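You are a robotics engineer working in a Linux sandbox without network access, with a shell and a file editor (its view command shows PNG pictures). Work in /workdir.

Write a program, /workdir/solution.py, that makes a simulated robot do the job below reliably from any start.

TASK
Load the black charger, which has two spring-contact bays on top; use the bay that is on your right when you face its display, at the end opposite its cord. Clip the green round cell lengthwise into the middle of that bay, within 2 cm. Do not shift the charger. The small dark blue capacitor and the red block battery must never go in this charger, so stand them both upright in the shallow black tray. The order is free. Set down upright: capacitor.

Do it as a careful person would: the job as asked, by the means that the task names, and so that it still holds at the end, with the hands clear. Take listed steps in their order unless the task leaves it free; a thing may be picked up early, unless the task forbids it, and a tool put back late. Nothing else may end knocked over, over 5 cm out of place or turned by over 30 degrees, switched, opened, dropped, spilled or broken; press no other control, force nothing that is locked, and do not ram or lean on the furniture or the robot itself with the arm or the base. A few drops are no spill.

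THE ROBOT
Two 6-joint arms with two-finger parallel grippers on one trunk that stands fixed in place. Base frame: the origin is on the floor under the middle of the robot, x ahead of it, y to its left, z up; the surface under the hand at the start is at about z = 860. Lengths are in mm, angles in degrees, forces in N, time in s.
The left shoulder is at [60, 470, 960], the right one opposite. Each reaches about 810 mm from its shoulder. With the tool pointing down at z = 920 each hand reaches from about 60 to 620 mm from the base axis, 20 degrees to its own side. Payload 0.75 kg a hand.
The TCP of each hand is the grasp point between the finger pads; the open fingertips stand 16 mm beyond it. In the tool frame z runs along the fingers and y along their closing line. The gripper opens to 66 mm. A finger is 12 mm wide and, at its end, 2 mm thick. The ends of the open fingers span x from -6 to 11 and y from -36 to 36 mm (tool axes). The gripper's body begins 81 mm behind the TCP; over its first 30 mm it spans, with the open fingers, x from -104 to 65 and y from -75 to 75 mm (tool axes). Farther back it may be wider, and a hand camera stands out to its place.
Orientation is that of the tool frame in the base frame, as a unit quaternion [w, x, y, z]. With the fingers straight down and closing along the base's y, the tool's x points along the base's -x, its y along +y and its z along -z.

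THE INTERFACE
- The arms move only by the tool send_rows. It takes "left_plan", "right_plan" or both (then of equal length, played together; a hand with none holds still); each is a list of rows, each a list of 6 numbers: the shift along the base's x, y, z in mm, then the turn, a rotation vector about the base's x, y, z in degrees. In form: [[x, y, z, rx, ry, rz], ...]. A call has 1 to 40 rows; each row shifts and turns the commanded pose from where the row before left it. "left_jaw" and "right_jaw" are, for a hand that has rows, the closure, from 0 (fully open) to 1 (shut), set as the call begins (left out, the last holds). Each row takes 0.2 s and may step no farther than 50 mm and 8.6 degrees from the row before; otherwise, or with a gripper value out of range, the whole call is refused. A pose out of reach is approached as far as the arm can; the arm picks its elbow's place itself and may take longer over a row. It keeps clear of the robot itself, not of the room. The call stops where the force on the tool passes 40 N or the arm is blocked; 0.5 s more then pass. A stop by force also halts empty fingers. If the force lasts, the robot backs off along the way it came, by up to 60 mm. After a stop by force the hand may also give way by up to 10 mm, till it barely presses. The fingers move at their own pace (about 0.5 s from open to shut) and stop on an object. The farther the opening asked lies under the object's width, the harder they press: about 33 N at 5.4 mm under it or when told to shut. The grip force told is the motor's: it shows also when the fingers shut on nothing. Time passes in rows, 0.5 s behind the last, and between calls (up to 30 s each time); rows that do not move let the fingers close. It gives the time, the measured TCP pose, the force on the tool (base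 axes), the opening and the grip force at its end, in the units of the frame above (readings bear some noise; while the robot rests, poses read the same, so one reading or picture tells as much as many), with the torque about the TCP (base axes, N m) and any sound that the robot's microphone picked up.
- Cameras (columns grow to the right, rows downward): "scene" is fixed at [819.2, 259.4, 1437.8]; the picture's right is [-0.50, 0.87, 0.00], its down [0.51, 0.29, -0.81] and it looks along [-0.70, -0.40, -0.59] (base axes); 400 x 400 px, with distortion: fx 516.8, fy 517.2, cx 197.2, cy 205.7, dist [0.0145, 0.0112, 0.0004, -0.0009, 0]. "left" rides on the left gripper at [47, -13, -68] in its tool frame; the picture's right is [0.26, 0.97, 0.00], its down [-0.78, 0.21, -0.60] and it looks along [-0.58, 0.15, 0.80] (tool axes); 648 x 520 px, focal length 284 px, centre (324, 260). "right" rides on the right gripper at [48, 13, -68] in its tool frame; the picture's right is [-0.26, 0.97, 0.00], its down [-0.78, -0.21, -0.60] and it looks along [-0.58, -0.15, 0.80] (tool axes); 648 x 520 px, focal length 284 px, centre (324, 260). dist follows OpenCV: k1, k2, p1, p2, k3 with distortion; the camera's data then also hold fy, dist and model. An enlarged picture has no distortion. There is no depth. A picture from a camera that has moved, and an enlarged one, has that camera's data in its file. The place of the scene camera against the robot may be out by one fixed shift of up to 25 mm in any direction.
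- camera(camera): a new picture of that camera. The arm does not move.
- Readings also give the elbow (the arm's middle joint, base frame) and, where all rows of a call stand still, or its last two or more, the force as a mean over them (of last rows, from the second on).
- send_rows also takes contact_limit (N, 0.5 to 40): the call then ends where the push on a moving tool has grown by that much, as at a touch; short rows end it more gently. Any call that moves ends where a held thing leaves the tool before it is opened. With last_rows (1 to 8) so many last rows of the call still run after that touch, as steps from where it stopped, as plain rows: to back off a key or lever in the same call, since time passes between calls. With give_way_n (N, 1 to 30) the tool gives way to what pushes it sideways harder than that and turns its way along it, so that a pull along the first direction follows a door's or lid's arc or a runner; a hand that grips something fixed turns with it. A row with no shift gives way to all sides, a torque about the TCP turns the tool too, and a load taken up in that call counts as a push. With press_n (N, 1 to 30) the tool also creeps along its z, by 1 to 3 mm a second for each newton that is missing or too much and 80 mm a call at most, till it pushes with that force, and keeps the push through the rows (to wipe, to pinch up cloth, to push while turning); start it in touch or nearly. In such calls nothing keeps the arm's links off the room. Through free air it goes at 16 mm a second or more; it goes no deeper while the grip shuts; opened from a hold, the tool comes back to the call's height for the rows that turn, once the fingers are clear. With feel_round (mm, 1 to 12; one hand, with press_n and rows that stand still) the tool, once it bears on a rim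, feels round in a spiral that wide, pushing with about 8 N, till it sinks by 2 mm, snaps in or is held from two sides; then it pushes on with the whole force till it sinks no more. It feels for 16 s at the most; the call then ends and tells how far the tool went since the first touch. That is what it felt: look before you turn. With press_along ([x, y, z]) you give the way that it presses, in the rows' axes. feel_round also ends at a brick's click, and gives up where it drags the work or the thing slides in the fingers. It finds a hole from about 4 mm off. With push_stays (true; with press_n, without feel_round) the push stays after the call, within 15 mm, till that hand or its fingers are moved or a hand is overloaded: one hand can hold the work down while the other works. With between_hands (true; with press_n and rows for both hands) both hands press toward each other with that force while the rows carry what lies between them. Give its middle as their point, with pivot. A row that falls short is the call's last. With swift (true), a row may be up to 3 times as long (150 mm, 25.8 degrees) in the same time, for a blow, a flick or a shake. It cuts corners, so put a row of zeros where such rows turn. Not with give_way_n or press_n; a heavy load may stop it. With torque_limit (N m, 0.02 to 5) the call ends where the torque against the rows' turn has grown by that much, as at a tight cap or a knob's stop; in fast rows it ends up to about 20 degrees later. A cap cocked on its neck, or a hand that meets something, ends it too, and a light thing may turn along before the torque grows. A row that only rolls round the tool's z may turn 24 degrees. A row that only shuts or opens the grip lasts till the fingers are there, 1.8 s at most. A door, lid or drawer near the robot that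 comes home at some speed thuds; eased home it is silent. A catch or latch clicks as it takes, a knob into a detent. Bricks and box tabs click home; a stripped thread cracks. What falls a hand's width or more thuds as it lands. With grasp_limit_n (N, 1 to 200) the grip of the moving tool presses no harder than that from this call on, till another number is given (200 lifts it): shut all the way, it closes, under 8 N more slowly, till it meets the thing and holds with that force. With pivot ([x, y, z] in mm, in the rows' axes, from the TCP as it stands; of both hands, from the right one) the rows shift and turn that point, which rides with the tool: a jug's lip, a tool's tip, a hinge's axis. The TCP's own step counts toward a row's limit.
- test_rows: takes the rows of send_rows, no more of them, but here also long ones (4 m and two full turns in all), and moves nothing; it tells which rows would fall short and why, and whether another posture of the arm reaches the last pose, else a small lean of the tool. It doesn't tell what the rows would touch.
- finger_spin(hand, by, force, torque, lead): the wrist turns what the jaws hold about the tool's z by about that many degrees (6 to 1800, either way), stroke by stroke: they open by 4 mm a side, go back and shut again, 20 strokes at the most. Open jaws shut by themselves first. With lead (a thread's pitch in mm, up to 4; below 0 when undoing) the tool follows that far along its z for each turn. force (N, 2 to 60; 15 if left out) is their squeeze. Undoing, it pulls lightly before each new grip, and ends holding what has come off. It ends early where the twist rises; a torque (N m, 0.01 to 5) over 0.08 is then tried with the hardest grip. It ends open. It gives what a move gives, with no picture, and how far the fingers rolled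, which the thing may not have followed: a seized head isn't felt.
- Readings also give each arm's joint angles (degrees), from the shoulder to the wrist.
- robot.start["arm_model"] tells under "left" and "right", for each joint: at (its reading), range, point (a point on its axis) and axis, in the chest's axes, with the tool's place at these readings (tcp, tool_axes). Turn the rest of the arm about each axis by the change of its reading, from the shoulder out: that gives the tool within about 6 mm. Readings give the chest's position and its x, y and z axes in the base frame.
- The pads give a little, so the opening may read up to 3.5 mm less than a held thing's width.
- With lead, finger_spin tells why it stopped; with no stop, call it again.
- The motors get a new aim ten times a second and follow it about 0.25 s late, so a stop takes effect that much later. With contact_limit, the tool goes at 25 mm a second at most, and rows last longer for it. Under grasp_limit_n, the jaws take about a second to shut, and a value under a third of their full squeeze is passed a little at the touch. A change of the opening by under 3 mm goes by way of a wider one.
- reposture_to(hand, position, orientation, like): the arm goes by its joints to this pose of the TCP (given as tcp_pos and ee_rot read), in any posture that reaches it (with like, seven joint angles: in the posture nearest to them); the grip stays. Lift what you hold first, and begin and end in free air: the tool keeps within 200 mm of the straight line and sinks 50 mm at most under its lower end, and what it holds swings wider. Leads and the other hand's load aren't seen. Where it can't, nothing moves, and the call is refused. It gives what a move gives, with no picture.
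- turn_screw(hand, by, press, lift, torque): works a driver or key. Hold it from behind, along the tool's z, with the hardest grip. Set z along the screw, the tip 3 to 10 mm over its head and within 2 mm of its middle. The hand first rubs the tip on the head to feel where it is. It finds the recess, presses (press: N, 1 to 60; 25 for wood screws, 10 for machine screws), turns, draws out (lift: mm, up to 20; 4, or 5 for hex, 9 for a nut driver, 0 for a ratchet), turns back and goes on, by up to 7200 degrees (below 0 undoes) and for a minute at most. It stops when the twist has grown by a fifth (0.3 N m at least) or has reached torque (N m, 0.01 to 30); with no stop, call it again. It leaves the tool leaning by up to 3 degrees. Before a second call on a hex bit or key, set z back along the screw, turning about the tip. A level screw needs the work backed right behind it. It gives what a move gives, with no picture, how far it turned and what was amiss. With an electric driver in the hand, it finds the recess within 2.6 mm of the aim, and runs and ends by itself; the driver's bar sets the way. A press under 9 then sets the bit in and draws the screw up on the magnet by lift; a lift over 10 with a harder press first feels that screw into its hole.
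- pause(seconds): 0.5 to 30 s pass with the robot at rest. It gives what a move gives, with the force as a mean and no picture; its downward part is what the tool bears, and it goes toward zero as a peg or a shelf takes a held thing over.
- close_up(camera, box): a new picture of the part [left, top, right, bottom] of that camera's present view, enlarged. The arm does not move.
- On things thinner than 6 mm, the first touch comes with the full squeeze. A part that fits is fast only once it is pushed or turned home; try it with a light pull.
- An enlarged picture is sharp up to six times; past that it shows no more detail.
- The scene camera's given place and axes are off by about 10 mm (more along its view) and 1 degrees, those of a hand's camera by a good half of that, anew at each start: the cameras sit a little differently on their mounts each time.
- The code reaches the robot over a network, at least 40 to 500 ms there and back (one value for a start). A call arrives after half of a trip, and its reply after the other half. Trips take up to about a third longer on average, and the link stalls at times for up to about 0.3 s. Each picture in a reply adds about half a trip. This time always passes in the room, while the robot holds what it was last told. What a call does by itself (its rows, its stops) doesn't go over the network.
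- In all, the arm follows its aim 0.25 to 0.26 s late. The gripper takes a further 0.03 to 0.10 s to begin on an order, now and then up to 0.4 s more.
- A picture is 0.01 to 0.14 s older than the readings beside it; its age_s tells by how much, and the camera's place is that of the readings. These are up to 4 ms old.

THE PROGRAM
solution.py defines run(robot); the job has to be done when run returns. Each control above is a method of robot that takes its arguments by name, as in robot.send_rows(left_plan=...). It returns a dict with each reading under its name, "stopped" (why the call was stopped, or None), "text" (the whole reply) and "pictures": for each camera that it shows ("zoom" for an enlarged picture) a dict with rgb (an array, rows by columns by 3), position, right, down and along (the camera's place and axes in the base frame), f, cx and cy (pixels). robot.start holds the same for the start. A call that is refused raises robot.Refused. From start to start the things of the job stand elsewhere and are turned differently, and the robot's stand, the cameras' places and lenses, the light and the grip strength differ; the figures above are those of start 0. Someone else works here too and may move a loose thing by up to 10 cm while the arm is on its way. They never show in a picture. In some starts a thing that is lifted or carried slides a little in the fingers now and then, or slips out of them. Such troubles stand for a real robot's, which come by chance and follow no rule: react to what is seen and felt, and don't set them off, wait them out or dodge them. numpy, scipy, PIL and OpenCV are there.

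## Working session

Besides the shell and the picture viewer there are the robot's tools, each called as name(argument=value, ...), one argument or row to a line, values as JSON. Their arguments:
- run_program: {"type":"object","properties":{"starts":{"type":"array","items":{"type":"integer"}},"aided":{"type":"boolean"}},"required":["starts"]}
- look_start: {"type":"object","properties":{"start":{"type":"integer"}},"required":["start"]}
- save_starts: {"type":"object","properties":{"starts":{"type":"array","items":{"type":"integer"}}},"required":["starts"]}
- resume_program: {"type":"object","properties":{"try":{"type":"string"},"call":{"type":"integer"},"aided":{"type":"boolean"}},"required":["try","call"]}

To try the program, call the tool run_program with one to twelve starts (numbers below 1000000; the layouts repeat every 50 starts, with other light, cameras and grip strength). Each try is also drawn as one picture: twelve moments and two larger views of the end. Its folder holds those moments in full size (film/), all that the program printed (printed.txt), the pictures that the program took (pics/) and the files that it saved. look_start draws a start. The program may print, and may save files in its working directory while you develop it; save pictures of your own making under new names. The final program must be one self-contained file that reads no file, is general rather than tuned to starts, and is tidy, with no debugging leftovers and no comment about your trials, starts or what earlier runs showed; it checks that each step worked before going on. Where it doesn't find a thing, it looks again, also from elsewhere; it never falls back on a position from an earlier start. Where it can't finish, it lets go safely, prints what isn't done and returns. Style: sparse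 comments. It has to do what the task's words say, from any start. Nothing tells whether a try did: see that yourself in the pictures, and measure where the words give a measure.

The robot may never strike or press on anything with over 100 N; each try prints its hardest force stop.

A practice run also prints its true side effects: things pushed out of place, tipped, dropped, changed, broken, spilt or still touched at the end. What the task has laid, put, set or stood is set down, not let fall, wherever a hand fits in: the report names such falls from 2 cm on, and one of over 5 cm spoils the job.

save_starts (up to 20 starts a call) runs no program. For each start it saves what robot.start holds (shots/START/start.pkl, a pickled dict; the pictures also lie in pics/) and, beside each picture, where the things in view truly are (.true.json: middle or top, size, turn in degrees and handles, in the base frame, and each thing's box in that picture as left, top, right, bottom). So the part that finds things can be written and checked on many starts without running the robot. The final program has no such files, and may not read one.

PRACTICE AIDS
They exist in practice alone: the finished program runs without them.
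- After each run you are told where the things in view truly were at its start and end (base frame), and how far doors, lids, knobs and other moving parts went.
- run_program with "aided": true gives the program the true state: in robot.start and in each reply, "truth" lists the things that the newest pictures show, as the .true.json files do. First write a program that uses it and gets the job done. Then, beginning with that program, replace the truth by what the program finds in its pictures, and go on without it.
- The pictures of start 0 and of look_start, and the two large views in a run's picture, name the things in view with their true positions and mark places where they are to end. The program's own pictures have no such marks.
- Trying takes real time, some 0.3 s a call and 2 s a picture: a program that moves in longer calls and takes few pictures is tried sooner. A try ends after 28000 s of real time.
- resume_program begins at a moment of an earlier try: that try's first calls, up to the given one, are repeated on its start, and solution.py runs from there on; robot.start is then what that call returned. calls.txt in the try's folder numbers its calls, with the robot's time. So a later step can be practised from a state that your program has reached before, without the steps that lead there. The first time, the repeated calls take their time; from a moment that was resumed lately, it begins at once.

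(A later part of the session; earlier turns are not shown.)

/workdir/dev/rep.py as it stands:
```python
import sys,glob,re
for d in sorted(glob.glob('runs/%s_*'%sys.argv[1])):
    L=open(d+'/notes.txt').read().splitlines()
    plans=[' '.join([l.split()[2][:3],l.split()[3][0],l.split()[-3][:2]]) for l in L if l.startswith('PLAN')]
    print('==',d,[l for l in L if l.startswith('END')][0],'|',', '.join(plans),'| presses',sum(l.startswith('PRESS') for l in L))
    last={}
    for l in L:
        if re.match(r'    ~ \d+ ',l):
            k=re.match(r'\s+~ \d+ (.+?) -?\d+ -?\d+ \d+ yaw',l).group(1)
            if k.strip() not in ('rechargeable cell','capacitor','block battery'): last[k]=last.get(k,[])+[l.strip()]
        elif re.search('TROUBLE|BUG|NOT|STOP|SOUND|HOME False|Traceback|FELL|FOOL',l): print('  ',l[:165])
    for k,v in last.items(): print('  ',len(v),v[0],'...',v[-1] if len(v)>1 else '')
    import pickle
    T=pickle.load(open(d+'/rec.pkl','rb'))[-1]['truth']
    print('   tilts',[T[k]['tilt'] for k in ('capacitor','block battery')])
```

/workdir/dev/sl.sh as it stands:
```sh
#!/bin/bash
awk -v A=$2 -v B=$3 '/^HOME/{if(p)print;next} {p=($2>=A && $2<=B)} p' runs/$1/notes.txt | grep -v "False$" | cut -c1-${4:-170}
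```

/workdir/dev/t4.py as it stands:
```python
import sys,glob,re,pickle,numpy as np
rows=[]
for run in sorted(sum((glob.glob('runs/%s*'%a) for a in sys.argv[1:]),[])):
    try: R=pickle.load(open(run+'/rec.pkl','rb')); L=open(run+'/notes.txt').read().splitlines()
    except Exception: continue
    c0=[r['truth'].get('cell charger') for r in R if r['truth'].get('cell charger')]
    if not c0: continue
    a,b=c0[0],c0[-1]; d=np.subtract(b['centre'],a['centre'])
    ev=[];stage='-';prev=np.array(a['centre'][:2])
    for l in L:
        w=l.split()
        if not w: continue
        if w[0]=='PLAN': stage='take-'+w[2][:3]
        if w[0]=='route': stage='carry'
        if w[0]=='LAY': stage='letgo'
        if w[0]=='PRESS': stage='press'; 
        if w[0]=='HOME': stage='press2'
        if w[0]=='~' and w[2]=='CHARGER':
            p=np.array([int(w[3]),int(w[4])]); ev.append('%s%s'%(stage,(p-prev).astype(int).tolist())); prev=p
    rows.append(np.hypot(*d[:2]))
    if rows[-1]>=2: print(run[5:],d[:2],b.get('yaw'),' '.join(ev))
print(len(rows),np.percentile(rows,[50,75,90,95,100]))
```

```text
truly, at the end (base frame, mm): rechargeable cell middle [498.0, 53.0, 903.0], turned 2.0 degrees; right charger bay top [498.0, 52.0, 896.0], turned 1.0 degrees; capacitor middle [477.0, -201.0, 879.0], turned -101.0 degrees; antistatic tray top [430.0, -200.0, 863.0], turned 0.0 degrees; block battery middle [399.0, -201.0, 888.0], turned 73.0 degrees; cleaning cloth middle [368.0, 368.0, 861.0]; cell charger plug middle [490.0, 300.0, 881.0], turned 0.0 degrees; antistatic tray middle [430.0, -200.0, 871.0], turned 0.0 degrees; cell charger cord middle [501.0, 203.0, 878.0]; antistatic brush middle [540.0, 221.0, 868.0], turned -1.0 degrees; blue audio board middle [585.0, 282.0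, 865.0], turned -98.0 degrees; four-port controller board middle [626.0, -324.0, 882.0], turned -90.0 degrees; reset lever middle [620.0, -272.0, 894.0], turned to -0.0 degrees (shut 0.0, open 22.0); card loader board middle [640.0, -463.0, 882.0], turned -88.0 degrees; cell charger middle [480.0, 52.0, 883.0], turned 1.0 degrees; left contact spring middle [463.0, 26.0, 903.0], slid to -0.0 (shut 0.0, open 3.0)
truly, parts that move: ultrasonic bath power switch turns from -12 (shut) to 12 (open) degrees: -12 at the start, -12 to -12 on the way, -12 at the end; voltage dial turns from 0 (shut) to 240 (open) degrees: 0 at the start, 0 to 0 on the way, 0 at the end; left contact spring slides from 0 (shut) to 3 (open) mm: -0 at the start, -0 to -0 on the way, -0 at the end; right contact spring slides from 0 (shut) to 3 (open) mm: -0 at the start, -0 to 1.2 on the way, 1.2 at the end; fan push switch slides from 0 (shut) to 3 (open) mm: -0 at the start, -0 to -0 on the way, -0 at the end; disc hub turns from 0 (shut) to 360 (open) degrees: -0 at the start, -0 to -0 on the way, -0 at the end; bath start button slides from 0 (shut) to 2 (open) mm: -0 at the start, -0 to -0 on the way, -0 at the end; fan rotor turns from 0 (shut) to 360 (open) degrees: 0 at the start, 0 to 0 on the way, 0 at the end
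Done: the battery in the tray
Done: the capacitor in the tray
Done: the cell in the charger

start 31405: the program ran to its end; ended at 303 s after 299 calls; force stops 0; side effects: none; picture: runs/038_start31405/film.png
truly, at the start (base frame, mm): rechargeable cell middle [318.0, -140.0, 867.0], turned 0.0 degrees; right charger bay top [448.0, 0.0, 896.0], turned 0.0 degrees; capacitor middle [440.0, 116.0, 875.0], turned -25.0 degrees; antistatic tray top [380.0, -250.0, 863.0], turned 0.0 degrees; block battery middle [295.0, 198.0, 884.0], turned 110.0 degrees; cell charger middle [430.0, 0.0, 883.0], turned 0.0 degrees; antistatic tray middle [380.0, -250.0, 871.0], turned 0.0 degrees; cell charger cord middle [459.0, 154.0, 876.0]; cell charger plug middle [440.0, 250.0, 881.0], turned 0.0 degrees; cleaning cloth middle [318.0, 318.0, 861.0]; antistatic brush middle [490.0, 170.0, 868.0], turned 0.0 degrees; blue audio board middle [535.0, 232.0, 865.0], turned -98.0 degrees; supply lead plug middle [538.0, -50.0, 863.0], turned -90.0 degrees; four-port controller board middle [576.0, -374.0, 882.0], turned -90.0 degrees; supply lead middle [616.0, 49.0, 863.0]; lab beaker middle [525.0, 390.0, 907.0], turned -90.0 degrees
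truly, at the end (base frame, mm): rechargeable cell middle [447.0, 1.0, 903.0], turned 0.0 degrees; right charger bay top [448.0, 0.0, 896.0], turned 0.0 degrees; capacitor middle [412.0, -250.0, 879.0], turned -29.0 degrees; block battery middle [350.0, -251.0, 888.0], turned 91.0 degrees; cleaning cloth middle [318.0, 318.0, 861.0]; antistatic tray middle [380.0, -250.0, 871.0], turned 0.0 degrees; cell charger plug middle [440.0, 250.0, 881.0], turned 0.0 degrees; lab beaker middle [525.0, 390.0, 907.0], turned -90.0 degrees; jug of flux cleaner middle [505.0, 500.0, 923.0], turned 0.0 degrees; four-port controller board middle [576.0, -374.0, 882.0], turned -90.0 degrees; cell charger cord middle [459.0, 154.0, 876.0]; antistatic brush middle [490.0, 170.0, 868.0], turned 0.0 degrees; blue audio board middle [535.0, 232.0, 865.0], turned -98.0 degrees; card loader board middle [590.0, -513.0, 882.0], turned -88.0 degrees; bath start button middle [620.0, 372.0, 892.0], slid to -0.0 (shut 0.0, open 2.0); fan push switch middle [630.0, -341.0, 903.0], slid to -0.0 (shut 0.0, open 3.0)
truly, parts that move: fan push switch slides from 0 (shut) to 3 (open) mm: -0 at the start, -0 to -0 on the way, -0 at the end; bath start button slides from 0 (shut) to 2 (open) mm: -0 at the start, -0 to -0 on the way, -0 at the end; ultrasonic bath power switch turns from -12 (shut) to 12 (open) degrees: -12 at the start, -12 to -12 on the way, -12 at the end; left contact spring slides from 0 (shut) to 3 (open) mm: -0 at the start, -0 to -0 on the way, -0 at the end; right contact spring slides from 0 (shut) to 3 (open) mm: -0 at the start, -0 to 1.2 on the way, 1.2 at the end; disc hub turns from 0 (shut) to 360 (open) degrees: -0 at the start, -0 to -0 on the way, -0 at the end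; bath lid turns from 0 (shut) to 105 (open) degrees: -0 at the start, -0 to -0 on the way, -0 at the end; reset lever turns from 0 (shut) to 22 (open) degrees: -0 at the start, -0 to -0 on the way, -0 at the end
Done: the battery in the tray
Done: the capacitor in the tray
Done: the cell in the charger

start 31506: the program ran to its end; ended at 316 s after 261 calls; force stops 0; side effects: none; picture: runs/038_start31506/film.png
truly, at the start (base frame, mm): rechargeable cell middle [295.0, -157.0, 867.0], turned 0.0 degrees; right charger bay top [448.0, 0.0, 896.0], turned 0.0 degrees; capacitor middle [411.0, 113.0, 875.0], turned 53.0 degrees; antistatic tray top [380.0, -250.0, 863.0], turned 0.0 degrees; block battery middle [259.0, 218.0, 884.0], turned 20.0 degrees; antistatic tray middle [380.0, -250.0, 871.0], turned 0.0 degrees; cell charger middle [430.0, 0.0, 883.0], turned 0.0 degrees; cell charger cord middle [451.0, 152.0, 878.0]; cell charger plug middle [440.0, 250.0, 881.0], turned 0.0 degrees; antistatic brush middle [490.0, 170.0, 868.0], turned 0.0 degrees; cleaning cloth middle [318.0, 318.0, 861.0]; supply lead plug middle [538.0, -50.0, 863.0], turned -90.0 degrees; blue audio board middle [535.0, 232.0, 865.0], turned -98.0 degrees; four-port controller board middle [576.0, -374.0, 882.0], turned -90.0 degrees; supply lead middle [616.0, 49.0, 863.0]; fan push switch middle [630.0, -341.0, 903.0], slid to -0.0 (shut 0.0, open 3.0)
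truly, at the end (base frame, mm): rechargeable cell middle [449.0, 1.0, 903.0], turned 0.0 degrees; right charger bay top [448.0, 1.0, 896.0], turned 0.0 degrees; capacitor middle [425.0, -248.0, 879.0], turned 55.0 degrees; antistatic tray top [380.0, -250.0, 863.0], turned 0.0 degrees; block battery middle [348.0, -249.0, 888.0], turned 0.0 degrees; cleaning cloth middle [318.0, 318.0, 861.0]; antistatic tray middle [380.0, -250.0, 871.0], turned 0.0 degrees; cell charger cord middle [451.0, 152.0, 878.0]; four-port controller board middle [576.0, -374.0, 882.0], turned -90.0 degrees; card loader board middle [590.0, -513.0, 882.0], turned -88.0 degrees; fan push switch middle [630.0, -341.0, 903.0], slid to -0.0 (shut 0.0, open 3.0); disc hub middle [620.0, -503.0, 919.0], turned to -0.0 degrees (shut 0.0, open 360.0); left contact spring middle [413.0, -25.0, 903.0], slid to -0.0 (shut 0.0, open 3.0); silicone soldering mat middle [614.0, -447.0, 864.0], turned -89.0 degrees; printed fan bracket middle [650.0, -351.0, 890.0], turned -94.0 degrees; right contact spring middle [448.0, -26.0, 903.0], slid to 1.1 (shut 0.0, open 3.0)
truly, parts that move: fan push switch slides from 0 (shut) to 3 (open) mm: -0 at the start, -0 to -0 on the way, -0 at the end; bath start button slides from 0 (shut) to 2 (open) mm: -0 at the start, -0 to -0 on the way, -0 at the end; ultrasonic bath power switch turns from -12 (shut) to 12 (open) degrees: -12 at the start, -12 to -12 on the way, -12 at the end; left contact spring slides from 0 (shut) to 3 (open) mm: -0 at the start, -0 to -0 on the way, -0 at the end; right contact spring slides from 0 (shut) to 3 (open) mm: -0 at the start, -0 to 1.2 on the way, 1.1 at the end; disc hub turns from 0 (shut) to 360 (open) degrees: -0 at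 the start, -0 to -0 on the way, -0 at the end; reset lever turns from 0 (shut) to 22 (open) degrees: -0 at the start, -0 to -0 on the way, -0 at the end; voltage dial turns from 0 (shut) to 240 (open) degrees: 0 at the start, 0 to 0 on the way, 0 at the end
Done: the battery in the tray
Done: the capacitor in the tray
Done: the cell in the charger

start 31607: the program ran to its end; ended at 350 s after 303 calls; force stops 0; side effects: none; picture: runs/038_start31607/film.png
truly, at the start (base frame, mm): rechargeable cell middle [371.0, 0.0, 867.0], turned 0.0 degrees; right charger bay top [448.0, 100.0, 896.0], turned 0.0 degrees; capacitor middle [365.0, 222.0, 875.0], turned 58.0 degrees; antistatic tray top [380.0, -150.0, 863.0], turned 0.0 degrees; block battery middle [311.0, 251.0, 884.0], turned 145.0 degrees; cell charger cord middle [451.0, 252.0, 878.0]; cell charger plug middle [440.0, 350.0, 881.0], turned 0.0 degrees; antistatic tray middle [380.0, -150.0, 871.0], turned 0.0 degrees; left contact spring middle [413.0, 75.0, 903.0], slid to -0.0 (shut 0.0, open 3.0); antistatic brush middle [490.0, 270.0, 868.0], turned 0.0 degrees; cell charger middle [430.0, 100.0, 883.0], turned 0.0 degrees; right contact spring middle [448.0, 75.0, 903.0], slid to -0.0 (shut 0.0, open 3.0); cleaning cloth middle [318.0, 418.0, 861.0]; blue audio board middle [535.0, 332.0, 865.0], turned -98.0 degrees; supply lead plug middle [538.0, 50.0, 863.0], turned -90.0 degrees; lab beaker middle [525.0, 490.0, 907.0], turned -90.0 degrees
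truly, at the end (base frame, mm): rechargeable cell middle [447.0, 102.0, 903.0], turned 0.0 degrees; right charger bay top [448.0, 101.0, 896.0], turned 1.0 degrees; capacitor middle [426.0, -148.0, 879.0], turned 56.0 degrees; antistatic tray top [380.0, -150.0, 863.0], turned 0.0 degrees; block battery middle [347.0, -151.0, 888.0], turned -180.0 degrees; cleaning cloth middle [318.0, 418.0, 861.0]; cell charger plug middle [440.0, 350.0, 881.0], turned 0.0 degrees; cell charger cord middle [451.0, 253.0, 878.0]; antistatic brush middle [490.0, 270.0, 868.0], turned 0.0 degrees; antistatic tray middle [380.0, -150.0, 871.0], turned 0.0 degrees; lab beaker middle [525.0, 490.0, 907.0], turned -90.0 degrees; blue audio board middle [535.0, 332.0, 865.0], turned -98.0 degrees; cell charger middle [430.0, 101.0, 883.0], turned 1.0 degrees; left contact spring middle [413.0, 75.0, 903.0], slid to -0.0 (shut 0.0, open 3.0); four-port controller board middle [576.0, -274.0, 882.0], turned -90.0 degrees; card loader board middle [590.0, -413.0, 882.0], turned -88.0 degrees
truly, parts that move: left contact spring slides from 0 (shut) to 3 (open) mm: -0 at the start, -0 to -0 on the way, -0 at the end; right contact spring slides from 0 (shut) to 3 (open) mm: -0 at the start, -0 to 1.1 on the way, 1.1 at the end; ultrasonic bath power switch turns from -12 (shut) to 12 (open) degrees: -12 at the start, -12 to -12 on the way, -12 at the end; voltage dial turns from 0 (shut) to 240 (open) degrees: 0 at the start, 0 to 0 on the way, 0 at the end; fan push switch slides from 0 (shut) to 3 (open) mm: -0 at the start, -0 to -0 on the way, -0 at the end; disc hub turns from 0 (shut) to 360 (open) degrees: -0 at the start, -0 to -0 on the way, -0 at the end; bath start button slides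 from 0 (shut) to 2 (open) mm: -0 at the start, -0 to -0 on the way, -0 at the end; reset lever turns from 0 (shut) to 22 (open) degrees: -0 at the start, -0 to -0 on the way, -0 at the end
TROUBLE 80 the battery never showed twice in the same place
Done: the battery in the tray
Done: the capacitor in the tray
Done: the cell in the charger

start 31708: the program ran to its end; ended at 358 s after 261 calls; force stops 0; side effects: none; picture: runs/038_start31708/film.png
truly, at the start (base frame, mm): rechargeable cell middle [337.0, 51.0, 867.0], turned 0.0 degrees; right charger bay top [448.0, 50.0, 896.0], turned 0.0 degrees; capacitor middle [221.0, 134.0, 875.0], turned 25.0 degrees; antistatic tray top [380.0, -200.0, 863.0], turned 0.0 degrees; block battery middle [272.0, 215.0, 884.0], turned 150.0 degrees; cell charger middle [430.0, 50.0, 883.0], turned 0.0 degrees; cell charger cord middle [451.0, 202.0, 878.0]; antistatic tray middle [380.0, -200.0, 871.0], turned 0.0 degrees; cell charger plug middle [440.0, 300.0, 881.0], turned 0.0 degrees; antistatic brush middle [490.0, 220.0, 868.0], turned 0.0 degrees; cleaning cloth middle [318.0, 368.0, 861.0]; supply lead plug middle [538.0, 0.0, 863.0], turned -90.0 degrees; blue audio board middle [535.0, 282.0, 865.0], turned -98.0 degrees; supply lead middle [616.0, 99.0, 863.0]; lab beaker middle [525.0, 440.0, 907.0], turned -90.0 degrees; four-port controller board middle [576.0, -324.0, 882.0], turned -90.0 degrees
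truly, at the end (base frame, mm): rechargeable cell middle [446.0, 51.0, 903.0], turned 0.0 degrees; right charger bay top [448.0, 51.0, 896.0], turned 0.0 degrees; capacitor middle [426.0, -197.0, 879.0], turned 28.0 degrees; antistatic tray top [380.0, -200.0, 863.0], turned 0.0 degrees; block battery middle [349.0, -200.0, 888.0], turned -91.0 degrees; cleaning cloth middle [318.0, 368.0, 861.0]; cell charger plug middle [440.0, 300.0, 881.0], turned 0.0 degrees; antistatic tray middle [380.0, -200.0, 871.0], turned 0.0 degrees; cell charger cord middle [451.0, 202.0, 878.0]; antistatic brush middle [490.0, 220.0, 868.0], turned 0.0 degrees; blue audio board middle [535.0, 282.0, 865.0], turned -98.0 degrees; four-port controller board middle [576.0, -324.0, 882.0], turned -90.0 degrees; reset lever middle [570.0, -271.0, 894.0], turned to -0.0 degrees (shut 0.0, open 22.0); card loader board middle [590.0, -463.0, 882.0], turned -88.0 degrees; disc hub middle [620.0, -453.0, 919.0], turned to -0.0 degrees (shut 0.0, open 360.0); cell charger middle [430.0, 51.0, 883.0], turned 0.0 degrees
truly, parts that move: disc hub turns from 0 (shut) to 360 (open) degrees: -0 at the start, -0 to -0 on the way, -0 at the end; ultrasonic bath power switch turns from -12 (shut) to 12 (open) degrees: -12 at the start, -12 to -12 on the way, -12 at the end; fan push switch slides from 0 (shut) to 3 (open) mm: -0 at the start, -0 to -0 on the way, -0 at the end; voltage dial turns from 0 (shut) to 240 (open) degrees: 0 at the start, 0 to 0 on the way, 0 at the end; left contact spring slides from 0 (shut) to 3 (open) mm: -0 at the start, -0 to -0 on the way, -0 at the end; right contact spring slides from 0 (shut) to 3 (open) mm: -0 at the start, -0 to 1.1 on the way, 1.1 at the end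; reset lever turns from 0 (shut) to 22 (open) degrees: -0 at the start, -0 to -0 on the way, -0 at the end; bath start button slides from 0 (shut) to 2 (open) mm: -0 at the start, -0 to -0 on the way, -0 at the end
Done: the battery in the tray
Done: the capacitor in the tray
Done: the cell in the charger

start 31813: the program ran to its end; ended at 259 s after 222 calls; force stops 0; side effects: none; picture: runs/038_start31813/film.png
truly, at the start (base frame, mm): rechargeable cell middle [353.0, 22.0, 867.0], turned 0.0 degrees; right charger bay top [448.0, 50.0, 896.0], turned 0.0 degrees; capacitor middle [339.0, 91.0, 875.0], turned -123.0 degrees; antistatic tray top [380.0, -200.0, 863.0], turned 0.0 degrees; block battery middle [271.0, 260.0, 884.0], turned 76.0 degrees; left contact spring middle [413.0, 25.0, 903.0], slid to -0.0 (shut 0.0, open 3.0); antistatic tray middle [380.0, -200.0, 871.0], turned 0.0 degrees; cell charger middle [430.0, 50.0, 883.0], turned 0.0 degrees; right contact spring middle [448.0, 25.0, 903.0], slid to -0.0 (shut 0.0, open 3.0); cell charger cord middle [451.0, 202.0, 878.0]; cell charger plug middle [440.0, 300.0, 881.0], turned 0.0 degrees; antistatic brush middle [490.0, 220.0, 868.0], turned 0.0 degrees; cleaning cloth middle [318.0, 368.0, 861.0]; supply lead plug middle [538.0, 0.0, 863.0], turned -90.0 degrees; blue audio board middle [535.0, 282.0, 865.0], turned -98.0 degrees; supply lead middle [616.0, 99.0, 863.0]
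truly, at the end (base frame, mm): rechargeable cell middle [447.0, 52.0, 903.0], turned 1.0 degrees; right charger bay top [448.0, 51.0, 896.0], turned 1.0 degrees; capacitor middle [413.0, -200.0, 879.0], turned -172.0 degrees; antistatic tray top [381.0, -199.0, 863.0], turned 0.0 degrees; block battery middle [350.0, -198.0, 888.0], turned 74.0 degrees; cleaning cloth middle [318.0, 368.0, 861.0]; cell charger plug middle [440.0, 300.0, 881.0], turned 0.0 degrees; antistatic tray middle [381.0, -199.0, 871.0], turned 0.0 degrees; cell charger cord middle [451.0, 203.0, 878.0]; antistatic brush middle [490.0, 220.0, 868.0], turned 0.0 degrees; four-port controller board middle [576.0, -324.0, 882.0], turned -90.0 degrees; card loader board middle [590.0, -463.0, 882.0], turned -88.0 degrees; disc hub middle [620.0, -453.0, 919.0], turned to -0.0 degrees (shut 0.0, open 360.0); cell charger middle [430.0, 51.0, 883.0], turned 1.0 degrees; fan push switch middle [630.0, -291.0, 903.0], slid to -0.0 (shut 0.0, open 3.0); left contact spring middle [413.0, 26.0, 903.0], slid to -0.0 (shut 0.0, open 3.0)
truly, parts that move: left contact spring slides from 0 (shut) to 3 (open) mm: -0 at the start, -0 to -0 on the way, -0 at the end; right contact spring slides from 0 (shut) to 3 (open) mm: -0 at the start, -0 to 1.2 on the way, 1.2 at the end; ultrasonic bath power switch turns from -12 (shut) to 12 (open) degrees: -12 at the start, -12 to -12 on the way, -12 at the end; bath start button slides from 0 (shut) to 2 (open) mm: -0 at the start, -0 to -0 on the way, -0 at the end; fan push switch slides from 0 (shut) to 3 (open) mm: -0 at the start, -0 to -0 on the way, -0 at the end; voltage dial turns from 0 (shut) to 240 (open) degrees: 0 at the start, 0 to 0 on the way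, 0 at the end; disc hub turns from 0 (shut) to 360 (open) degrees: -0 at the start, -0 to -0 on the way, -0 at the end; fan rotor turns from 0 (shut) to 360 (open) degrees: 0 at the start, 0 to 0 on the way, 0 at the end
Done: the battery in the tray
Done: the capacitor in the tray
Done: the cell in the charger

start 31916: the program ran to its end; ended at 257 s after 256 calls; force stops 0; side effects: none; picture: runs/038_start31916/film.png
truly, at the start (base frame, mm): rechargeable cell middle [264.0, -14.0, 867.0], turned 0.0 degrees; right charger bay top [448.0, 100.0, 896.0], turned 0.0 degrees; capacitor middle [263.0, 219.0, 875.0], turned -34.0 degrees; antistatic tray top [380.0, -150.0, 863.0], turned 0.0 degrees; block battery middle [293.0, 296.0, 884.0], turned -83.0 degrees; cell charger cord middle [451.0, 252.0, 878.0]; left contact spring middle [413.0, 75.0, 903.0], slid to -0.0 (shut 0.0, open 3.0); cell charger middle [430.0, 100.0, 883.0], turned 0.0 degrees; antistatic tray middle [380.0, -150.0, 871.0], turned 0.0 degrees; cell charger plug middle [440.0, 350.0, 881.0], turned 0.0 degrees; antistatic brush middle [490.0, 270.0, 868.0], turned 0.0 degrees; blue audio board middle [535.0, 332.0, 865.0], turned -98.0 degrees; cleaning cloth middle [318.0, 418.0, 861.0]; supply lead plug middle [538.0, 50.0, 863.0], turned -90.0 degrees; supply lead middle [616.0, 149.0, 863.0]; lab beaker middle [525.0, 490.0, 907.0], turned -90.0 degrees
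truly, at the end (base frame, mm): rechargeable cell middle [447.0, 101.0, 903.0], turned 0.0 degrees; right charger bay top [448.0, 100.0, 896.0], turned 0.0 degrees; capacitor middle [411.0, -149.0, 879.0], turned -30.0 degrees; antistatic tray top [380.0, -150.0, 863.0], turned 0.0 degrees; block battery middle [345.0, -152.0, 888.0], turned 121.0 degrees; cleaning cloth middle [318.0, 418.0, 861.0]; cell charger plug middle [440.0, 350.0, 881.0], turned 0.0 degrees; cell charger cord middle [451.0, 252.0, 878.0]; antistatic brush middle [490.0, 270.0, 868.0], turned 0.0 degrees; antistatic tray middle [380.0, -150.0, 871.0], turned 0.0 degrees; lab beaker middle [525.0, 490.0, 907.0], turned -90.0 degrees; blue audio board middle [535.0, 332.0, 865.0], turned -98.0 degrees; cell charger middle [430.0, 100.0, 883.0], turned 0.0 degrees; left contact spring middle [413.0, 75.0, 903.0], slid to -0.0 (shut 0.0, open 3.0); four-port controller board middle [576.0, -274.0, 882.0], turned -90.0 degrees; card loader board middle [590.0, -413.0, 882.0], turned -88.0 degrees
truly, parts that move: left contact spring slides from 0 (shut) to 3 (open) mm: -0 at the start, -0 to -0 on the way, -0 at the end; right contact spring slides from 0 (shut) to 3 (open) mm: -0 at the start, -0 to 1.1 on the way, 1.1 at the end; disc hub turns from 0 (shut) to 360 (open) degrees: -0 at the start, -0 to -0 on the way, -0 at the end; fan push switch slides from 0 (shut) to 3 (open) mm: -0 at the start, -0 to -0 on the way, -0 at the end; reset lever turns from 0 (shut) to 22 (open) degrees: -0 at the start, -0 to -0 on the way, -0 at the end; ultrasonic bath power switch turns from -12 (shut) to 12 (open) degrees: -12 at the start, -12 to -12 on the way, -12 at the end; voltage dial turns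 from 0 (shut) to 240 (open) degrees: 0 at the start, 0 to 0 on the way, 0 at the end
Done: the battery in the tray
Done: the capacitor in the tray
Done: the cell in the charger

start 32017: the program ran to its end; ended at 278 s after 259 calls; force stops 0; side effects: none; picture: runs/038_start32017/film.png
truly, at the start (base frame, mm): rechargeable cell middle [309.0, -16.0, 867.0], turned 0.0 degrees; right charger bay top [448.0, 50.0, 896.0], turned 0.0 degrees; capacitor middle [389.0, 139.0, 875.0], turned 65.0 degrees; antistatic tray top [380.0, -200.0, 863.0], turned 0.0 degrees; block battery middle [404.0, 222.0, 884.0], turned -36.0 degrees; cell charger middle [430.0, 50.0, 883.0], turned 0.0 degrees; antistatic tray middle [380.0, -200.0, 871.0], turned 0.0 degrees; cell charger cord middle [451.0, 202.0, 878.0]; cell charger plug middle [440.0, 300.0, 881.0], turned 0.0 degrees; antistatic brush middle [490.0, 220.0, 868.0], turned 0.0 degrees; supply lead plug middle [538.0, 0.0, 863.0], turned -90.0 degrees; cleaning cloth middle [318.0, 368.0, 861.0]; blue audio board middle [535.0, 282.0, 865.0], turned -98.0 degrees; supply lead middle [616.0, 99.0, 863.0]; four-port controller board middle [576.0, -324.0, 882.0], turned -90.0 degrees; fan push switch middle [630.0, -291.0, 903.0], slid to -0.0 (shut 0.0, open 3.0)
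truly, at the end (base frame, mm): rechargeable cell middle [447.0, 52.0, 903.0], turned 1.0 degrees; right charger bay top [448.0, 52.0, 896.0], turned 1.0 degrees; capacitor middle [426.0, -198.0, 879.0], turned 45.0 degrees; antistatic tray top [380.0, -200.0, 863.0], turned 0.0 degrees; block battery middle [349.0, -200.0, 888.0], turned -1.0 degrees; cleaning cloth middle [318.0, 368.0, 861.0]; cell charger plug middle [440.0, 300.0, 881.0], turned 0.0 degrees; antistatic tray middle [380.0, -200.0, 871.0], turned 0.0 degrees; cell charger cord middle [451.0, 203.0, 878.0]; antistatic brush middle [490.0, 221.0, 868.0], turned -1.0 degrees; blue audio board middle [535.0, 282.0, 865.0], turned -98.0 degrees; four-port controller board middle [576.0, -324.0, 882.0], turned -90.0 degrees; card loader board middle [590.0, -463.0, 882.0], turned -88.0 degrees; ultrasonic bath power switch middle [617.0, 374.0, 891.0], turned to -12.0 degrees (shut -12.0, open 12.0); bath start button middle [620.0, 422.0, 892.0], slid to -0.0 (shut 0.0, open 2.0); disc hub middle [620.0, -453.0, 919.0], turned to -0.0 degrees (shut 0.0, open 360.0)
truly, parts that move: fan push switch slides from 0 (shut) to 3 (open) mm: -0 at the start, -0 to -0 on the way, -0 at the end; ultrasonic bath power switch turns from -12 (shut) to 12 (open) degrees: -12 at the start, -12 to -12 on the way, -12 at the end; left contact spring slides from 0 (shut) to 3 (open) mm: -0 at the start, -0 to -0 on the way, -0 at the end; right contact spring slides from 0 (shut) to 3 (open) mm: -0 at the start, -0 to 1.2 on the way, 1.1 at the end; disc hub turns from 0 (shut) to 360 (open) degrees: -0 at the start, -0 to -0 on the way, -0 at the end; reset lever turns from 0 (shut) to 22 (open) degrees: -0 at the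 start, -0 to -0 on the way, -0 at the end; voltage dial turns from 0 (shut) to 240 (open) degrees: 0 at the start, 0 to 0 on the way, 0 at the end; bath start button slides from 0 (shut) to 2 (open) mm: -0 at the start, -0 to -0 on the way, -0 at the end
Done: the battery in the tray
Done: the capacitor in the tray
Done: the cell in the charger

start 32119: the program ran to its end; ended at 265 s after 253 calls; force stops 0; side effects: none; picture: runs/038_start32119/film.png
truly, at the start (base frame, mm): rechargeable cell middle [318.0, 4.0, 867.0], turned 0.0 degrees; right charger bay top [498.0, 100.0, 896.0], turned 0.0 degrees; capacitor middle [447.0, 179.0, 875.0], turned -178.0 degrees; antistatic tray top [430.0, -150.0, 863.0], turned 0.0 degrees; block battery middle [339.0, 277.0, 884.0], turned 118.0 degrees; antistatic tray middle [430.0, -150.0, 871.0], turned 0.0 degrees; cell charger middle [480.0, 100.0, 883.0], turned 0.0 degrees; cell charger cord middle [501.0, 252.0, 878.0]; cell charger plug middle [490.0, 350.0, 881.0], turned 0.0 degrees; antistatic brush middle [540.0, 270.0, 868.0], turned 0.0 degrees; cleaning cloth middle [368.0, 418.0, 861.0]; supply lead plug middle [588.0, 50.0, 863.0], turned -90.0 degrees; four-port controller board middle [626.0, -274.0, 882.0], turned -90.0 degrees; blue audio board middle [585.0, 332.0, 865.0], turned -98.0 degrees; fan push switch middle [680.0, -241.0, 903.0], slid to -0.0 (shut 0.0, open 3.0); supply lead middle [666.0, 149.0, 863.0]
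truly, at the end (base frame, mm): rechargeable cell middle [496.0, 103.0, 903.0], turned 1.0 degrees; right charger bay top [497.0, 103.0, 896.0], turned 1.0 degrees; capacitor middle [477.0, -147.0, 879.0], turned -175.0 degrees; antistatic tray top [430.0, -150.0, 863.0], turned 0.0 degrees; block battery middle [398.0, -156.0, 888.0], turned -166.0 degrees; cleaning cloth middle [368.0, 418.0, 861.0]; cell charger plug middle [490.0, 351.0, 881.0], turned 0.0 degrees; cell charger cord middle [500.0, 254.0, 878.0]; antistatic tray middle [430.0, -150.0, 871.0], turned 0.0 degrees; antistatic brush middle [540.0, 271.0, 868.0], turned -1.0 degrees; lab beaker middle [575.0, 490.0, 907.0], turned -90.0 degrees; blue audio board middle [585.0, 332.0, 865.0], turned -98.0 degrees; cell charger middle [479.0, 102.0, 883.0], turned 1.0 degrees; left contact spring middle [462.0, 77.0, 903.0], slid to -0.0 (shut 0.0, open 3.0); four-port controller board middle [626.0, -274.0, 882.0], turned -90.0 degrees; right contact spring middle [497.0, 76.0, 903.0], slid to 1.1 (shut 0.0, open 3.0)
truly, parts that move: fan push switch slides from 0 (shut) to 3 (open) mm: -0 at the start, -0 to -0 on the way, -0 at the end; ultrasonic bath power switch turns from -12 (shut) to 12 (open) degrees: -12 at the start, -12 to -12 on the way, -12 at the end; left contact spring slides from 0 (shut) to 3 (open) mm: -0 at the start, -0 to -0 on the way, -0 at the end; right contact spring slides from 0 (shut) to 3 (open) mm: -0 at the start, -0 to 1.1 on the way, 1.1 at the end; disc hub turns from 0 (shut) to 360 (open) degrees: -0 at the start, -0 to -0 on the way, -0 at the end; reset lever turns from 0 (shut) to 22 (open) degrees: -0 at the start, -0 to -0 on the way, -0 at the end; fan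 rotor turns from 0 (shut) to 360 (open) degrees: 0 at the start, 0 to 0 on the way, 0 at the end
Done: the battery in the tray
Done: the capacitor in the tray
Done: the cell in the charger
```

```bash
cd /workdir; python3 dev/rep.py 038 | grep -v "tilts \[0, 0\]" | cut -c1-150; python3 dev/t4.py 038; dev/sl.sh 038_start31607 40 100 140 | grep -v learn
```

```text
== runs/038_start31000 END 245 239.2 | bat l be, bat r tr, cap r tr, cel l ba | presses 1
== runs/038_start31101 END 278 344.4 | bat l be, bat r tr, cap l be, cap r tr, cel l ba | presses 1
   3 ~ 240 CHARGER 480 51 883 yaw 0.0 tilt 0 ... ~ 251 CHARGER 481 50 883 yaw 0.0 tilt 0
== runs/038_start31202 END 305 330.4 | bat l be, bat r tr, cap l be, cap r tr, cel l ba | presses 2
   7 ~ 227 CHARGER 431 52 883 yaw 1.0 tilt 0 ... ~ 279 CHARGER 434 52 883 yaw 1.0 tilt 0
== runs/038_start31304 END 257 266.2 | bat l be, bat r tr, cap l be, cap r tr, cel l ba | presses 1
   1 ~ 206 CHARGER 480 52 883 yaw 1.0 tilt 0 ... 
== runs/038_start31405 END 299 302.5 | bat l be, bat r tr, cap l be, cap r tr, cel r ba | presses 2
== runs/038_start31506 END 261 316.2 | bat l be, bat r tr, cap l be, cap r tr, cel r ba | presses 1
== runs/038_start31607 END 303 350.0 | bat l tr, bat l tr, bat l tr, bat l tr, bat l tr, bat l tr, bat l be, bat r tr, cap l be, cap r tr, cel l ba | 
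   PRINT TROUBLE 80 the battery never showed twice in the same place
   2 ~ 252 CHARGER 430 101 883 yaw 0.0 tilt 0 ... ~ 253 CHARGER 430 101 883 yaw 1.0 tilt 0
== runs/038_start31708 END 261 358.3 | bat l be, bat r tr, cap l be, cap r tr, cel l ba | presses 1
   1 ~ 228 CHARGER 430 51 883 yaw 0.0 tilt 0 ... 
== runs/038_start31813 END 222 259.3 | bat l be, bat r tr, cap r tr, cel l ba | presses 1
   1 ~ 129 TRAY 381 -199 871 yaw 0.0 tilt 0 ... 
   1 ~ 171 CHARGER 430 51 883 yaw 1.0 tilt 0 ... 
== runs/038_start31916 END 256 257.1 | bat l tr, cap l be, cap r tr, cel l ba | presses 1
== runs/038_start32017 END 259 277.6 | bat l be, bat r tr, cap l be, cap r tr, cel l ba | presses 1
   4 ~ 210 CHARGER 430 51 883 yaw 1.0 tilt 0 ... ~ 226 CHARGER 430 52 883 yaw 1.0 tilt 0
== runs/038_start32119 END 253 265.2 | bat l tr, cap l be, cap r tr, cel l ba | presses 1
   2 ~ 197 CHARGER 480 101 883 yaw 1.0 tilt 0 ... ~ 198 CHARGER 479 102 883 yaw 1.0 tilt 0
038_start31202 [4. 2.] 1.0 carry[1, 2] letgo[1, 0] press[0, 1] press2[0, -1] press2[-1, 0] press[2, 0] press2[1, 0]
038_start31304 [0. 2.] 1.0 carry[0, 2]
038_start32017 [0. 2.] 1.0 carry[0, 1] letgo[0, 1] press[0, -1] press[0, 1]
038_start32119 [-1.  2.] 1.0 carry[0, 1] letgo[-1, 1]
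12 [1.         2.         2.21246118 3.24229857 4.47213595]
spot 40 scene cell True [365.6 -20.8 856.6] z [-0.  1. -0.] err [ -5.4 -20.8 -10.4]
spot 43 right cell True [373.3   2.2 864.4] z [-0.  1.  0.] err [ 2.3  2.2 -2.6]
spot 47 scene capacitor True [364.4 196.6 872.5] z [-0. -0.  1.] err [ -0.6 -25.4  -2.5]
spot 51 left capacitor True [367.1 223.1 872.5] z [-0.  0.  1.] err [ 2.1  1.1 -2.5]
spot 53 left battery True [313.2 250.9 884.1] z [-0. -0.  1.] err [ 2.2 -0.1  0.1]
spot 55 left battery True [313.1 251.  884. ] z [-0. -0.  1.] err [ 2.1 -0.   0. ]
PLAN 55 battery left open 46 [312.  249.4 885.7] y-125 p-39 r0 tray cost 6.2
spot 58 left battery True [316.4 256.3 882.7] z [0. 0. 1.] err [ 5.4  5.3 -1.3]
spot 59 left capacitor True [369.9 227.2 873.3] z [-0.  0.  1.] err [ 4.9  5.2 -1.7]
PLAN 60 battery left open 46 [317.5 258.  884.3] y56 p-37 r0 tray cost 5.8
spot 63 left battery True [309.3 248.7 881.9] z [-0. -0.  1.] err [-1.7 -2.3 -2.1]
spot 64 left capacitor True [363.6 221.3 871.2] z [-0. -0.  1.] err [-1.4 -0.7 -3.8]
PLAN 64 battery left open 46 [308.1 247.1 883.5] y-124 p-38 r0 tray cost 5.9
spot 67 left battery True [315.4 256.  882.3] z [0. 0. 1.] err [ 4.4  5.  -1.7]
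spot 68 left capacitor True [368.6 227.  872.8] z [-0.  0.  1.] err [ 3.6  5.  -2.2]
PLAN 68 battery left open 46 [316.5 257.7 884. ] y56 p-37 r0 tray cost 5.8
spot 71 left battery True [308.6 248.8 881.5] z [-0. -0.  1.] err [-2.4 -2.2 -2.5]
spot 72 left capacitor True [362.9 221.5 870.7] z [ 0. -0.  1.] err [-2.1 -0.5 -4.3]
PLAN 72 battery left open 46 [307.5 247.1 883.1] y-124 p-38 r0 tray cost 6.0
spot 75 left battery True [315.3 255.8 882.5] z [0. 0. 1.] err [ 4.3  4.8 -1.5]
spot 76 left capacitor True [368.5 226.7 872.9] z [-0.  0.  1.] err [ 3.5  4.7 -2.1]
PLAN 76 battery left open 46 [316.4 257.4 884.1] y56 p-37 r0 tray cost 5.8
spot 79 left battery True [308.9 248.7 881.7] z [-0. -0.  1.] err [-2.1 -2.3 -2.3]
spot 80 left capacitor True [363.2 221.3 871. ] z [-0. -0.  1.] err [-1.8 -0.7 -4. ]
spot 83 left battery True [309.1 248.8 881.8] z [-0. -0.  1.] err [-1.9 -2.2 -2.2]
PLAN 83 battery left open 46 [309.1 248.8 881.8] y55 p-1 r0 bench cost 6.6
spot 86 left battery True [311.6 250.7 885.2] z [-0. -0.  1.] err [ 0.6 -0.3  1.2]
spot 87 left capacitor True [366.2 223.2 872.2] z [-0. -0.  1.] err [ 1.2  1.2 -2.8]
spot 90 left battery True [312.1 250.8 884.1] z [-0. -0.  1.] err [ 1.1 -0.2  0.1]
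settle 90 [ 0.9 -1.  -0.8  0.  -0.1 -0.1] F [ 0.3 -2.1  6.7]
settle 91 [ 0.3 -0.1  0.8 -0.1 -0.3  0.1] F [ 1.1 -1.4  6.4]
grip 92 25.5 32.7 [312.  251.3 881.7] y54 p-1 r0
hold 95 share 1.00 [ 0.2 -0.4 -1.3] z [  1.2   0.5 -57.3] err [ 1.2  0.5 -1.2] w 25.5
route 95 [313.1 250.9 899.1] y55 p-1 r0 > [323.6   0.2 898.7] y89 p1 r0 [-40.   -1.7   0. ]
hold 98 share 1.00 [-0.1 -0.4 -1. ] z [  0.9   0.4 -57.3] err [ 2.1  0.2 -2. ] w 25.5
spot 99 left cell True [372.7   2.1 864.1] z [-0.  1. -0.] err [ 1.7  2.1 -2.9]
settle 100 [-1.   0.1  1.2 -0.1 -0.2 -0.1] F [-12.3  20.   -2.1]
```

run_program(
  starts=[33020,33123,33224,33326,33428,33530,33631,33732,33835,33936,34037,34115],
  aided=true,
)

```text
start 33020: the program ran to its end; ended at 289 s after 303 calls; force stops 0; side effects: none; picture: runs/039_start33020/film.png
truly, at the start (base frame, mm): rechargeable cell middle [307.0, -48.0, 867.0], turned 0.0 degrees; right charger bay top [448.0, 100.0, 896.0], turned 0.0 degrees; capacitor middle [330.0, 227.0, 875.0], turned -174.0 degrees; antistatic tray top [380.0, -150.0, 863.0], turned 0.0 degrees; block battery middle [398.0, 267.0, 884.0], turned 114.0 degrees; cell charger cord middle [451.0, 252.0, 878.0]; cell charger plug middle [440.0, 350.0, 881.0], turned 0.0 degrees; left contact spring middle [413.0, 75.0, 903.0], slid to -0.0 (shut 0.0, open 3.0); cell charger middle [430.0, 100.0, 883.0], turned 0.0 degrees; antistatic brush middle [490.0, 270.0, 868.0], turned 0.0 degrees; antistatic tray middle [380.0, -150.0, 871.0], turned 0.0 degrees; cleaning cloth middle [318.0, 418.0, 861.0]; blue audio board middle [535.0, 332.0, 865.0], turned -98.0 degrees; supply lead plug middle [538.0, 50.0, 863.0], turned -90.0 degrees; lab beaker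 middle [525.0, 490.0, 907.0], turned -90.0 degrees; supply lead middle [616.0, 149.0, 863.0]
truly, at the end (base frame, mm): rechargeable cell middle [449.0, 100.0, 903.0], turned 0.0 degrees; right charger bay top [448.0, 100.0, 896.0], turned 0.0 degrees; capacitor middle [413.0, -149.0, 879.0], turned -176.0 degrees; antistatic tray top [380.0, -150.0, 863.0], turned 0.0 degrees; block battery middle [349.0, -150.0, 888.0], turned 90.0 degrees; cleaning cloth middle [318.0, 418.0, 861.0]; cell charger plug middle [440.0, 350.0, 881.0], turned 0.0 degrees; cell charger cord middle [451.0, 252.0, 878.0]; antistatic brush middle [490.0, 270.0, 868.0], turned 0.0 degrees; antistatic tray middle [380.0, -150.0, 871.0], turned 0.0 degrees; lab beaker middle [525.0, 490.0, 907.0], turned -90.0 degrees; blue audio board middle [535.0, 332.0, 865.0], turned -98.0 degrees; cell charger middle [430.0, 100.0, 883.0], turned 0.0 degrees; four-port controller board middle [576.0, -274.0, 882.0], turned -90.0 degrees; left contact spring middle [413.0, 74.0, 903.0], slid to -0.0 (shut 0.0, open 3.0); card loader board middle [590.0, -413.0, 882.0], turned -88.0 degrees
truly, parts that move: left contact spring slides from 0 (shut) to 3 (open) mm: -0 at the start, -0 to -0 on the way, -0 at the end; ultrasonic bath power switch turns from -12 (shut) to 12 (open) degrees: -12 at the start, -12 to -12 on the way, -12 at the end; bath start button slides from 0 (shut) to 2 (open) mm: -0 at the start, -0 to -0 on the way, -0 at the end; voltage dial turns from 0 (shut) to 240 (open) degrees: 0 at the start, 0 to 0 on the way, 0 at the end; right contact spring slides from 0 (shut) to 3 (open) mm: -0 at the start, -0 to 1.2 on the way, 1.2 at the end; disc hub turns from 0 (shut) to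 360 (open) degrees: -0 at the start, -0 to -0 on the way, -0 at the end; fan push switch slides from 0 (shut) to 3 (open) mm: -0 at the start, -0 to -0 on the way, -0 at the end; reset lever turns from 0 (shut) to 22 (open) degrees: -0 at the start, -0 to -0 on the way, -0 at the end
Done: the battery in the tray
Done: the capacitor in the tray
Done: the cell in the charger

start 33123: the program ran to its end; ended at 270 s after 233 calls; force stops 0; side effects: none; picture: runs/039_start33123/film.png
truly, at the start (base frame, mm): rechargeable cell middle [298.0, -113.0, 867.0], turned 0.0 degrees; right charger bay top [448.0, 0.0, 896.0], turned 0.0 degrees; capacitor middle [346.0, 60.0, 875.0], turned -9.0 degrees; antistatic tray top [380.0, -250.0, 863.0], turned 0.0 degrees; block battery middle [330.0, 216.0, 884.0], turned 103.0 degrees; left contact spring middle [413.0, -25.0, 903.0], slid to -0.0 (shut 0.0, open 3.0); antistatic tray middle [380.0, -250.0, 871.0], turned 0.0 degrees; cell charger middle [430.0, 0.0, 883.0], turned 0.0 degrees; cell charger cord middle [451.0, 152.0, 878.0]; cell charger plug middle [440.0, 250.0, 881.0], turned 0.0 degrees; antistatic brush middle [490.0, 170.0, 868.0], turned 0.0 degrees; supply lead plug middle [538.0, -50.0, 863.0], turned -90.0 degrees; cleaning cloth middle [318.0, 318.0, 861.0]; blue audio board middle [535.0, 232.0, 865.0], turned -98.0 degrees; four-port controller board middle [576.0, -374.0, 882.0], turned -90.0 degrees; supply lead middle [616.0, 49.0, 863.0]
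truly, at the end (base frame, mm): rechargeable cell middle [446.0, 2.0, 903.0], turned 1.0 degrees; right charger bay top [448.0, 1.0, 896.0], turned 1.0 degrees; capacitor middle [412.0, -246.0, 879.0], turned 76.0 degrees; antistatic tray top [381.0, -249.0, 863.0], turned 0.0 degrees; block battery middle [350.0, -249.0, 888.0], turned 91.0 degrees; cleaning cloth middle [318.0, 318.0, 861.0]; antistatic tray middle [381.0, -249.0, 871.0], turned 0.0 degrees; cell charger plug middle [440.0, 250.0, 881.0], turned 0.0 degrees; cell charger cord middle [451.0, 153.0, 878.0]; four-port controller board middle [576.0, -374.0, 882.0], turned -90.0 degrees; antistatic brush middle [490.0, 170.0, 868.0], turned 0.0 degrees; blue audio board middle [535.0, 232.0, 865.0], turned -98.0 degrees; card loader board middle [590.0, -513.0, 882.0], turned -88.0 degrees; fan push switch middle [630.0, -341.0, 903.0], slid to -0.0 (shut 0.0, open 3.0); disc hub middle [620.0, -503.0, 919.0], turned to -0.0 degrees (shut 0.0, open 360.0); left contact spring middle [413.0, -25.0, 903.0], slid to -0.0 (shut 0.0, open 3.0)
truly, parts that move: left contact spring slides from 0 (shut) to 3 (open) mm: -0 at the start, -0 to -0 on the way, -0 at the end; fan push switch slides from 0 (shut) to 3 (open) mm: -0 at the start, -0 to -0 on the way, -0 at the end; ultrasonic bath power switch turns from -12 (shut) to 12 (open) degrees: -12 at the start, -12 to -12 on the way, -12 at the end; right contact spring slides from 0 (shut) to 3 (open) mm: -0 at the start, -0 to 1.2 on the way, 1.2 at the end; disc hub turns from 0 (shut) to 360 (open) degrees: -0 at the start, -0 to -0 on the way, -0 at the end; fan rotor turns from 0 (shut) to 360 (open) degrees: 0 at the start, 0 to 0 on the way,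 0 at the end; reset lever turns from 0 (shut) to 22 (open) degrees: -0 at the start, -0 to -0 on the way, -0 at the end; output button slides from 0 (shut) to 2 (open) mm: -0 at the start, -0 to -0 on the way, -0 at the end
Done: the battery in the tray
Done: the capacitor in the tray
Done: the cell in the charger

start 33224: the program ran to its end; ended at 297 s after 293 calls; force stops 0; side effects: none; picture: runs/039_start33224/film.png
truly, at the start (base frame, mm): rechargeable cell middle [311.0, 73.0, 867.0], turned 0.0 degrees; right charger bay top [448.0, 100.0, 896.0], turned 0.0 degrees; capacitor middle [420.0, 209.0, 875.0], turned 143.0 degrees; antistatic tray top [380.0, -150.0, 863.0], turned 0.0 degrees; block battery middle [298.0, 304.0, 884.0], turned -21.0 degrees; cell charger cord middle [452.0, 253.0, 877.0]; cell charger plug middle [440.0, 350.0, 881.0], turned 0.0 degrees; left contact spring middle [413.0, 75.0, 903.0], slid to -0.0 (shut 0.0, open 3.0); antistatic tray middle [380.0, -150.0, 871.0], turned 0.0 degrees; antistatic brush middle [490.0, 270.0, 868.0], turned 0.0 degrees; cell charger middle [430.0, 100.0, 883.0], turned 0.0 degrees; cleaning cloth middle [318.0, 418.0, 861.0]; blue audio board middle [535.0, 332.0, 865.0], turned -98.0 degrees; supply lead plug middle [538.0, 50.0, 863.0], turned -90.0 degrees; lab beaker middle [525.0, 490.0, 907.0], turned -90.0 degrees; supply lead middle [616.0, 149.0, 863.0]
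truly, at the end (base frame, mm): rechargeable cell middle [447.0, 100.0, 903.0], turned 0.0 degrees; right charger bay top [448.0, 100.0, 896.0], turned 0.0 degrees; capacitor middle [348.0, -150.0, 879.0], turned 149.0 degrees; antistatic tray top [380.0, -150.0, 863.0], turned 0.0 degrees; block battery middle [415.0, -150.0, 888.0], turned 0.0 degrees; cleaning cloth middle [318.0, 418.0, 861.0]; cell charger plug middle [440.0, 350.0, 881.0], turned 0.0 degrees; cell charger cord middle [452.0, 253.0, 877.0]; antistatic brush middle [490.0, 270.0, 868.0], turned 0.0 degrees; antistatic tray middle [380.0, -150.0, 871.0], turned 0.0 degrees; lab beaker middle [525.0, 490.0, 907.0], turned -90.0 degrees; blue audio board middle [535.0, 332.0, 865.0], turned -98.0 degrees; four-port controller board middle [576.0, -274.0, 882.0], turned -90.0 degrees; cell charger middle [430.0, 100.0, 883.0], turned 0.0 degrees; left contact spring middle [413.0, 75.0, 903.0], slid to -0.0 (shut 0.0, open 3.0); card loader board middle [590.0, -413.0, 882.0], turned -88.0 degrees
truly, parts that move: left contact spring slides from 0 (shut) to 3 (open) mm: -0 at the start, -0 to -0 on the way, -0 at the end; right contact spring slides from 0 (shut) to 3 (open) mm: -0 at the start, -0 to 1.2 on the way, 1.1 at the end; disc hub turns from 0 (shut) to 360 (open) degrees: -0 at the start, -0 to -0 on the way, -0 at the end; fan push switch slides from 0 (shut) to 3 (open) mm: -0 at the start, -0 to -0 on the way, -0 at the end; ultrasonic bath power switch turns from -12 (shut) to 12 (open) degrees: -12 at the start, -12 to -12 on the way, -12 at the end; reset lever turns from 0 (shut) to 22 (open) degrees: -0 at the start, -0 to -0 on the way, -0 at the end; bench supply power switch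 turns from -12 (shut) to 12 (open) degrees: -12 at the start, -12 to -12 on the way, -12 at the end
Done: the battery in the tray
Done: the capacitor in the tray
Done: the cell in the charger

start 33326: the program ran to its end; ended at 307 s after 249 calls; force stops 0; side effects: none; picture: runs/039_start33326/film.png
truly, at the start (base frame, mm): rechargeable cell middle [335.0, 50.0, 867.0], turned 0.0 degrees; right charger bay top [448.0, 50.0, 896.0], turned 0.0 degrees; capacitor middle [438.0, 179.0, 875.0], turned 53.0 degrees; antistatic tray top [380.0, -200.0, 863.0], turned 0.0 degrees; block battery middle [328.0, 202.0, 884.0], turned -153.0 degrees; antistatic tray middle [380.0, -200.0, 871.0], turned 0.0 degrees; cell charger middle [430.0, 50.0, 883.0], turned 0.0 degrees; cell charger cord middle [457.0, 203.0, 877.0]; cell charger plug middle [440.0, 300.0, 881.0], turned 0.0 degrees; antistatic brush middle [490.0, 220.0, 868.0], turned 0.0 degrees; supply lead plug middle [538.0, 0.0, 863.0], turned -90.0 degrees; cleaning cloth middle [318.0, 368.0, 861.0]; blue audio board middle [535.0, 282.0, 865.0], turned -98.0 degrees; supply lead middle [616.0, 99.0, 863.0]; four-port controller board middle [576.0, -324.0, 882.0], turned -90.0 degrees; fan push switch middle [630.0, -291.0, 903.0], slid to -0.0 (shut 0.0, open 3.0)
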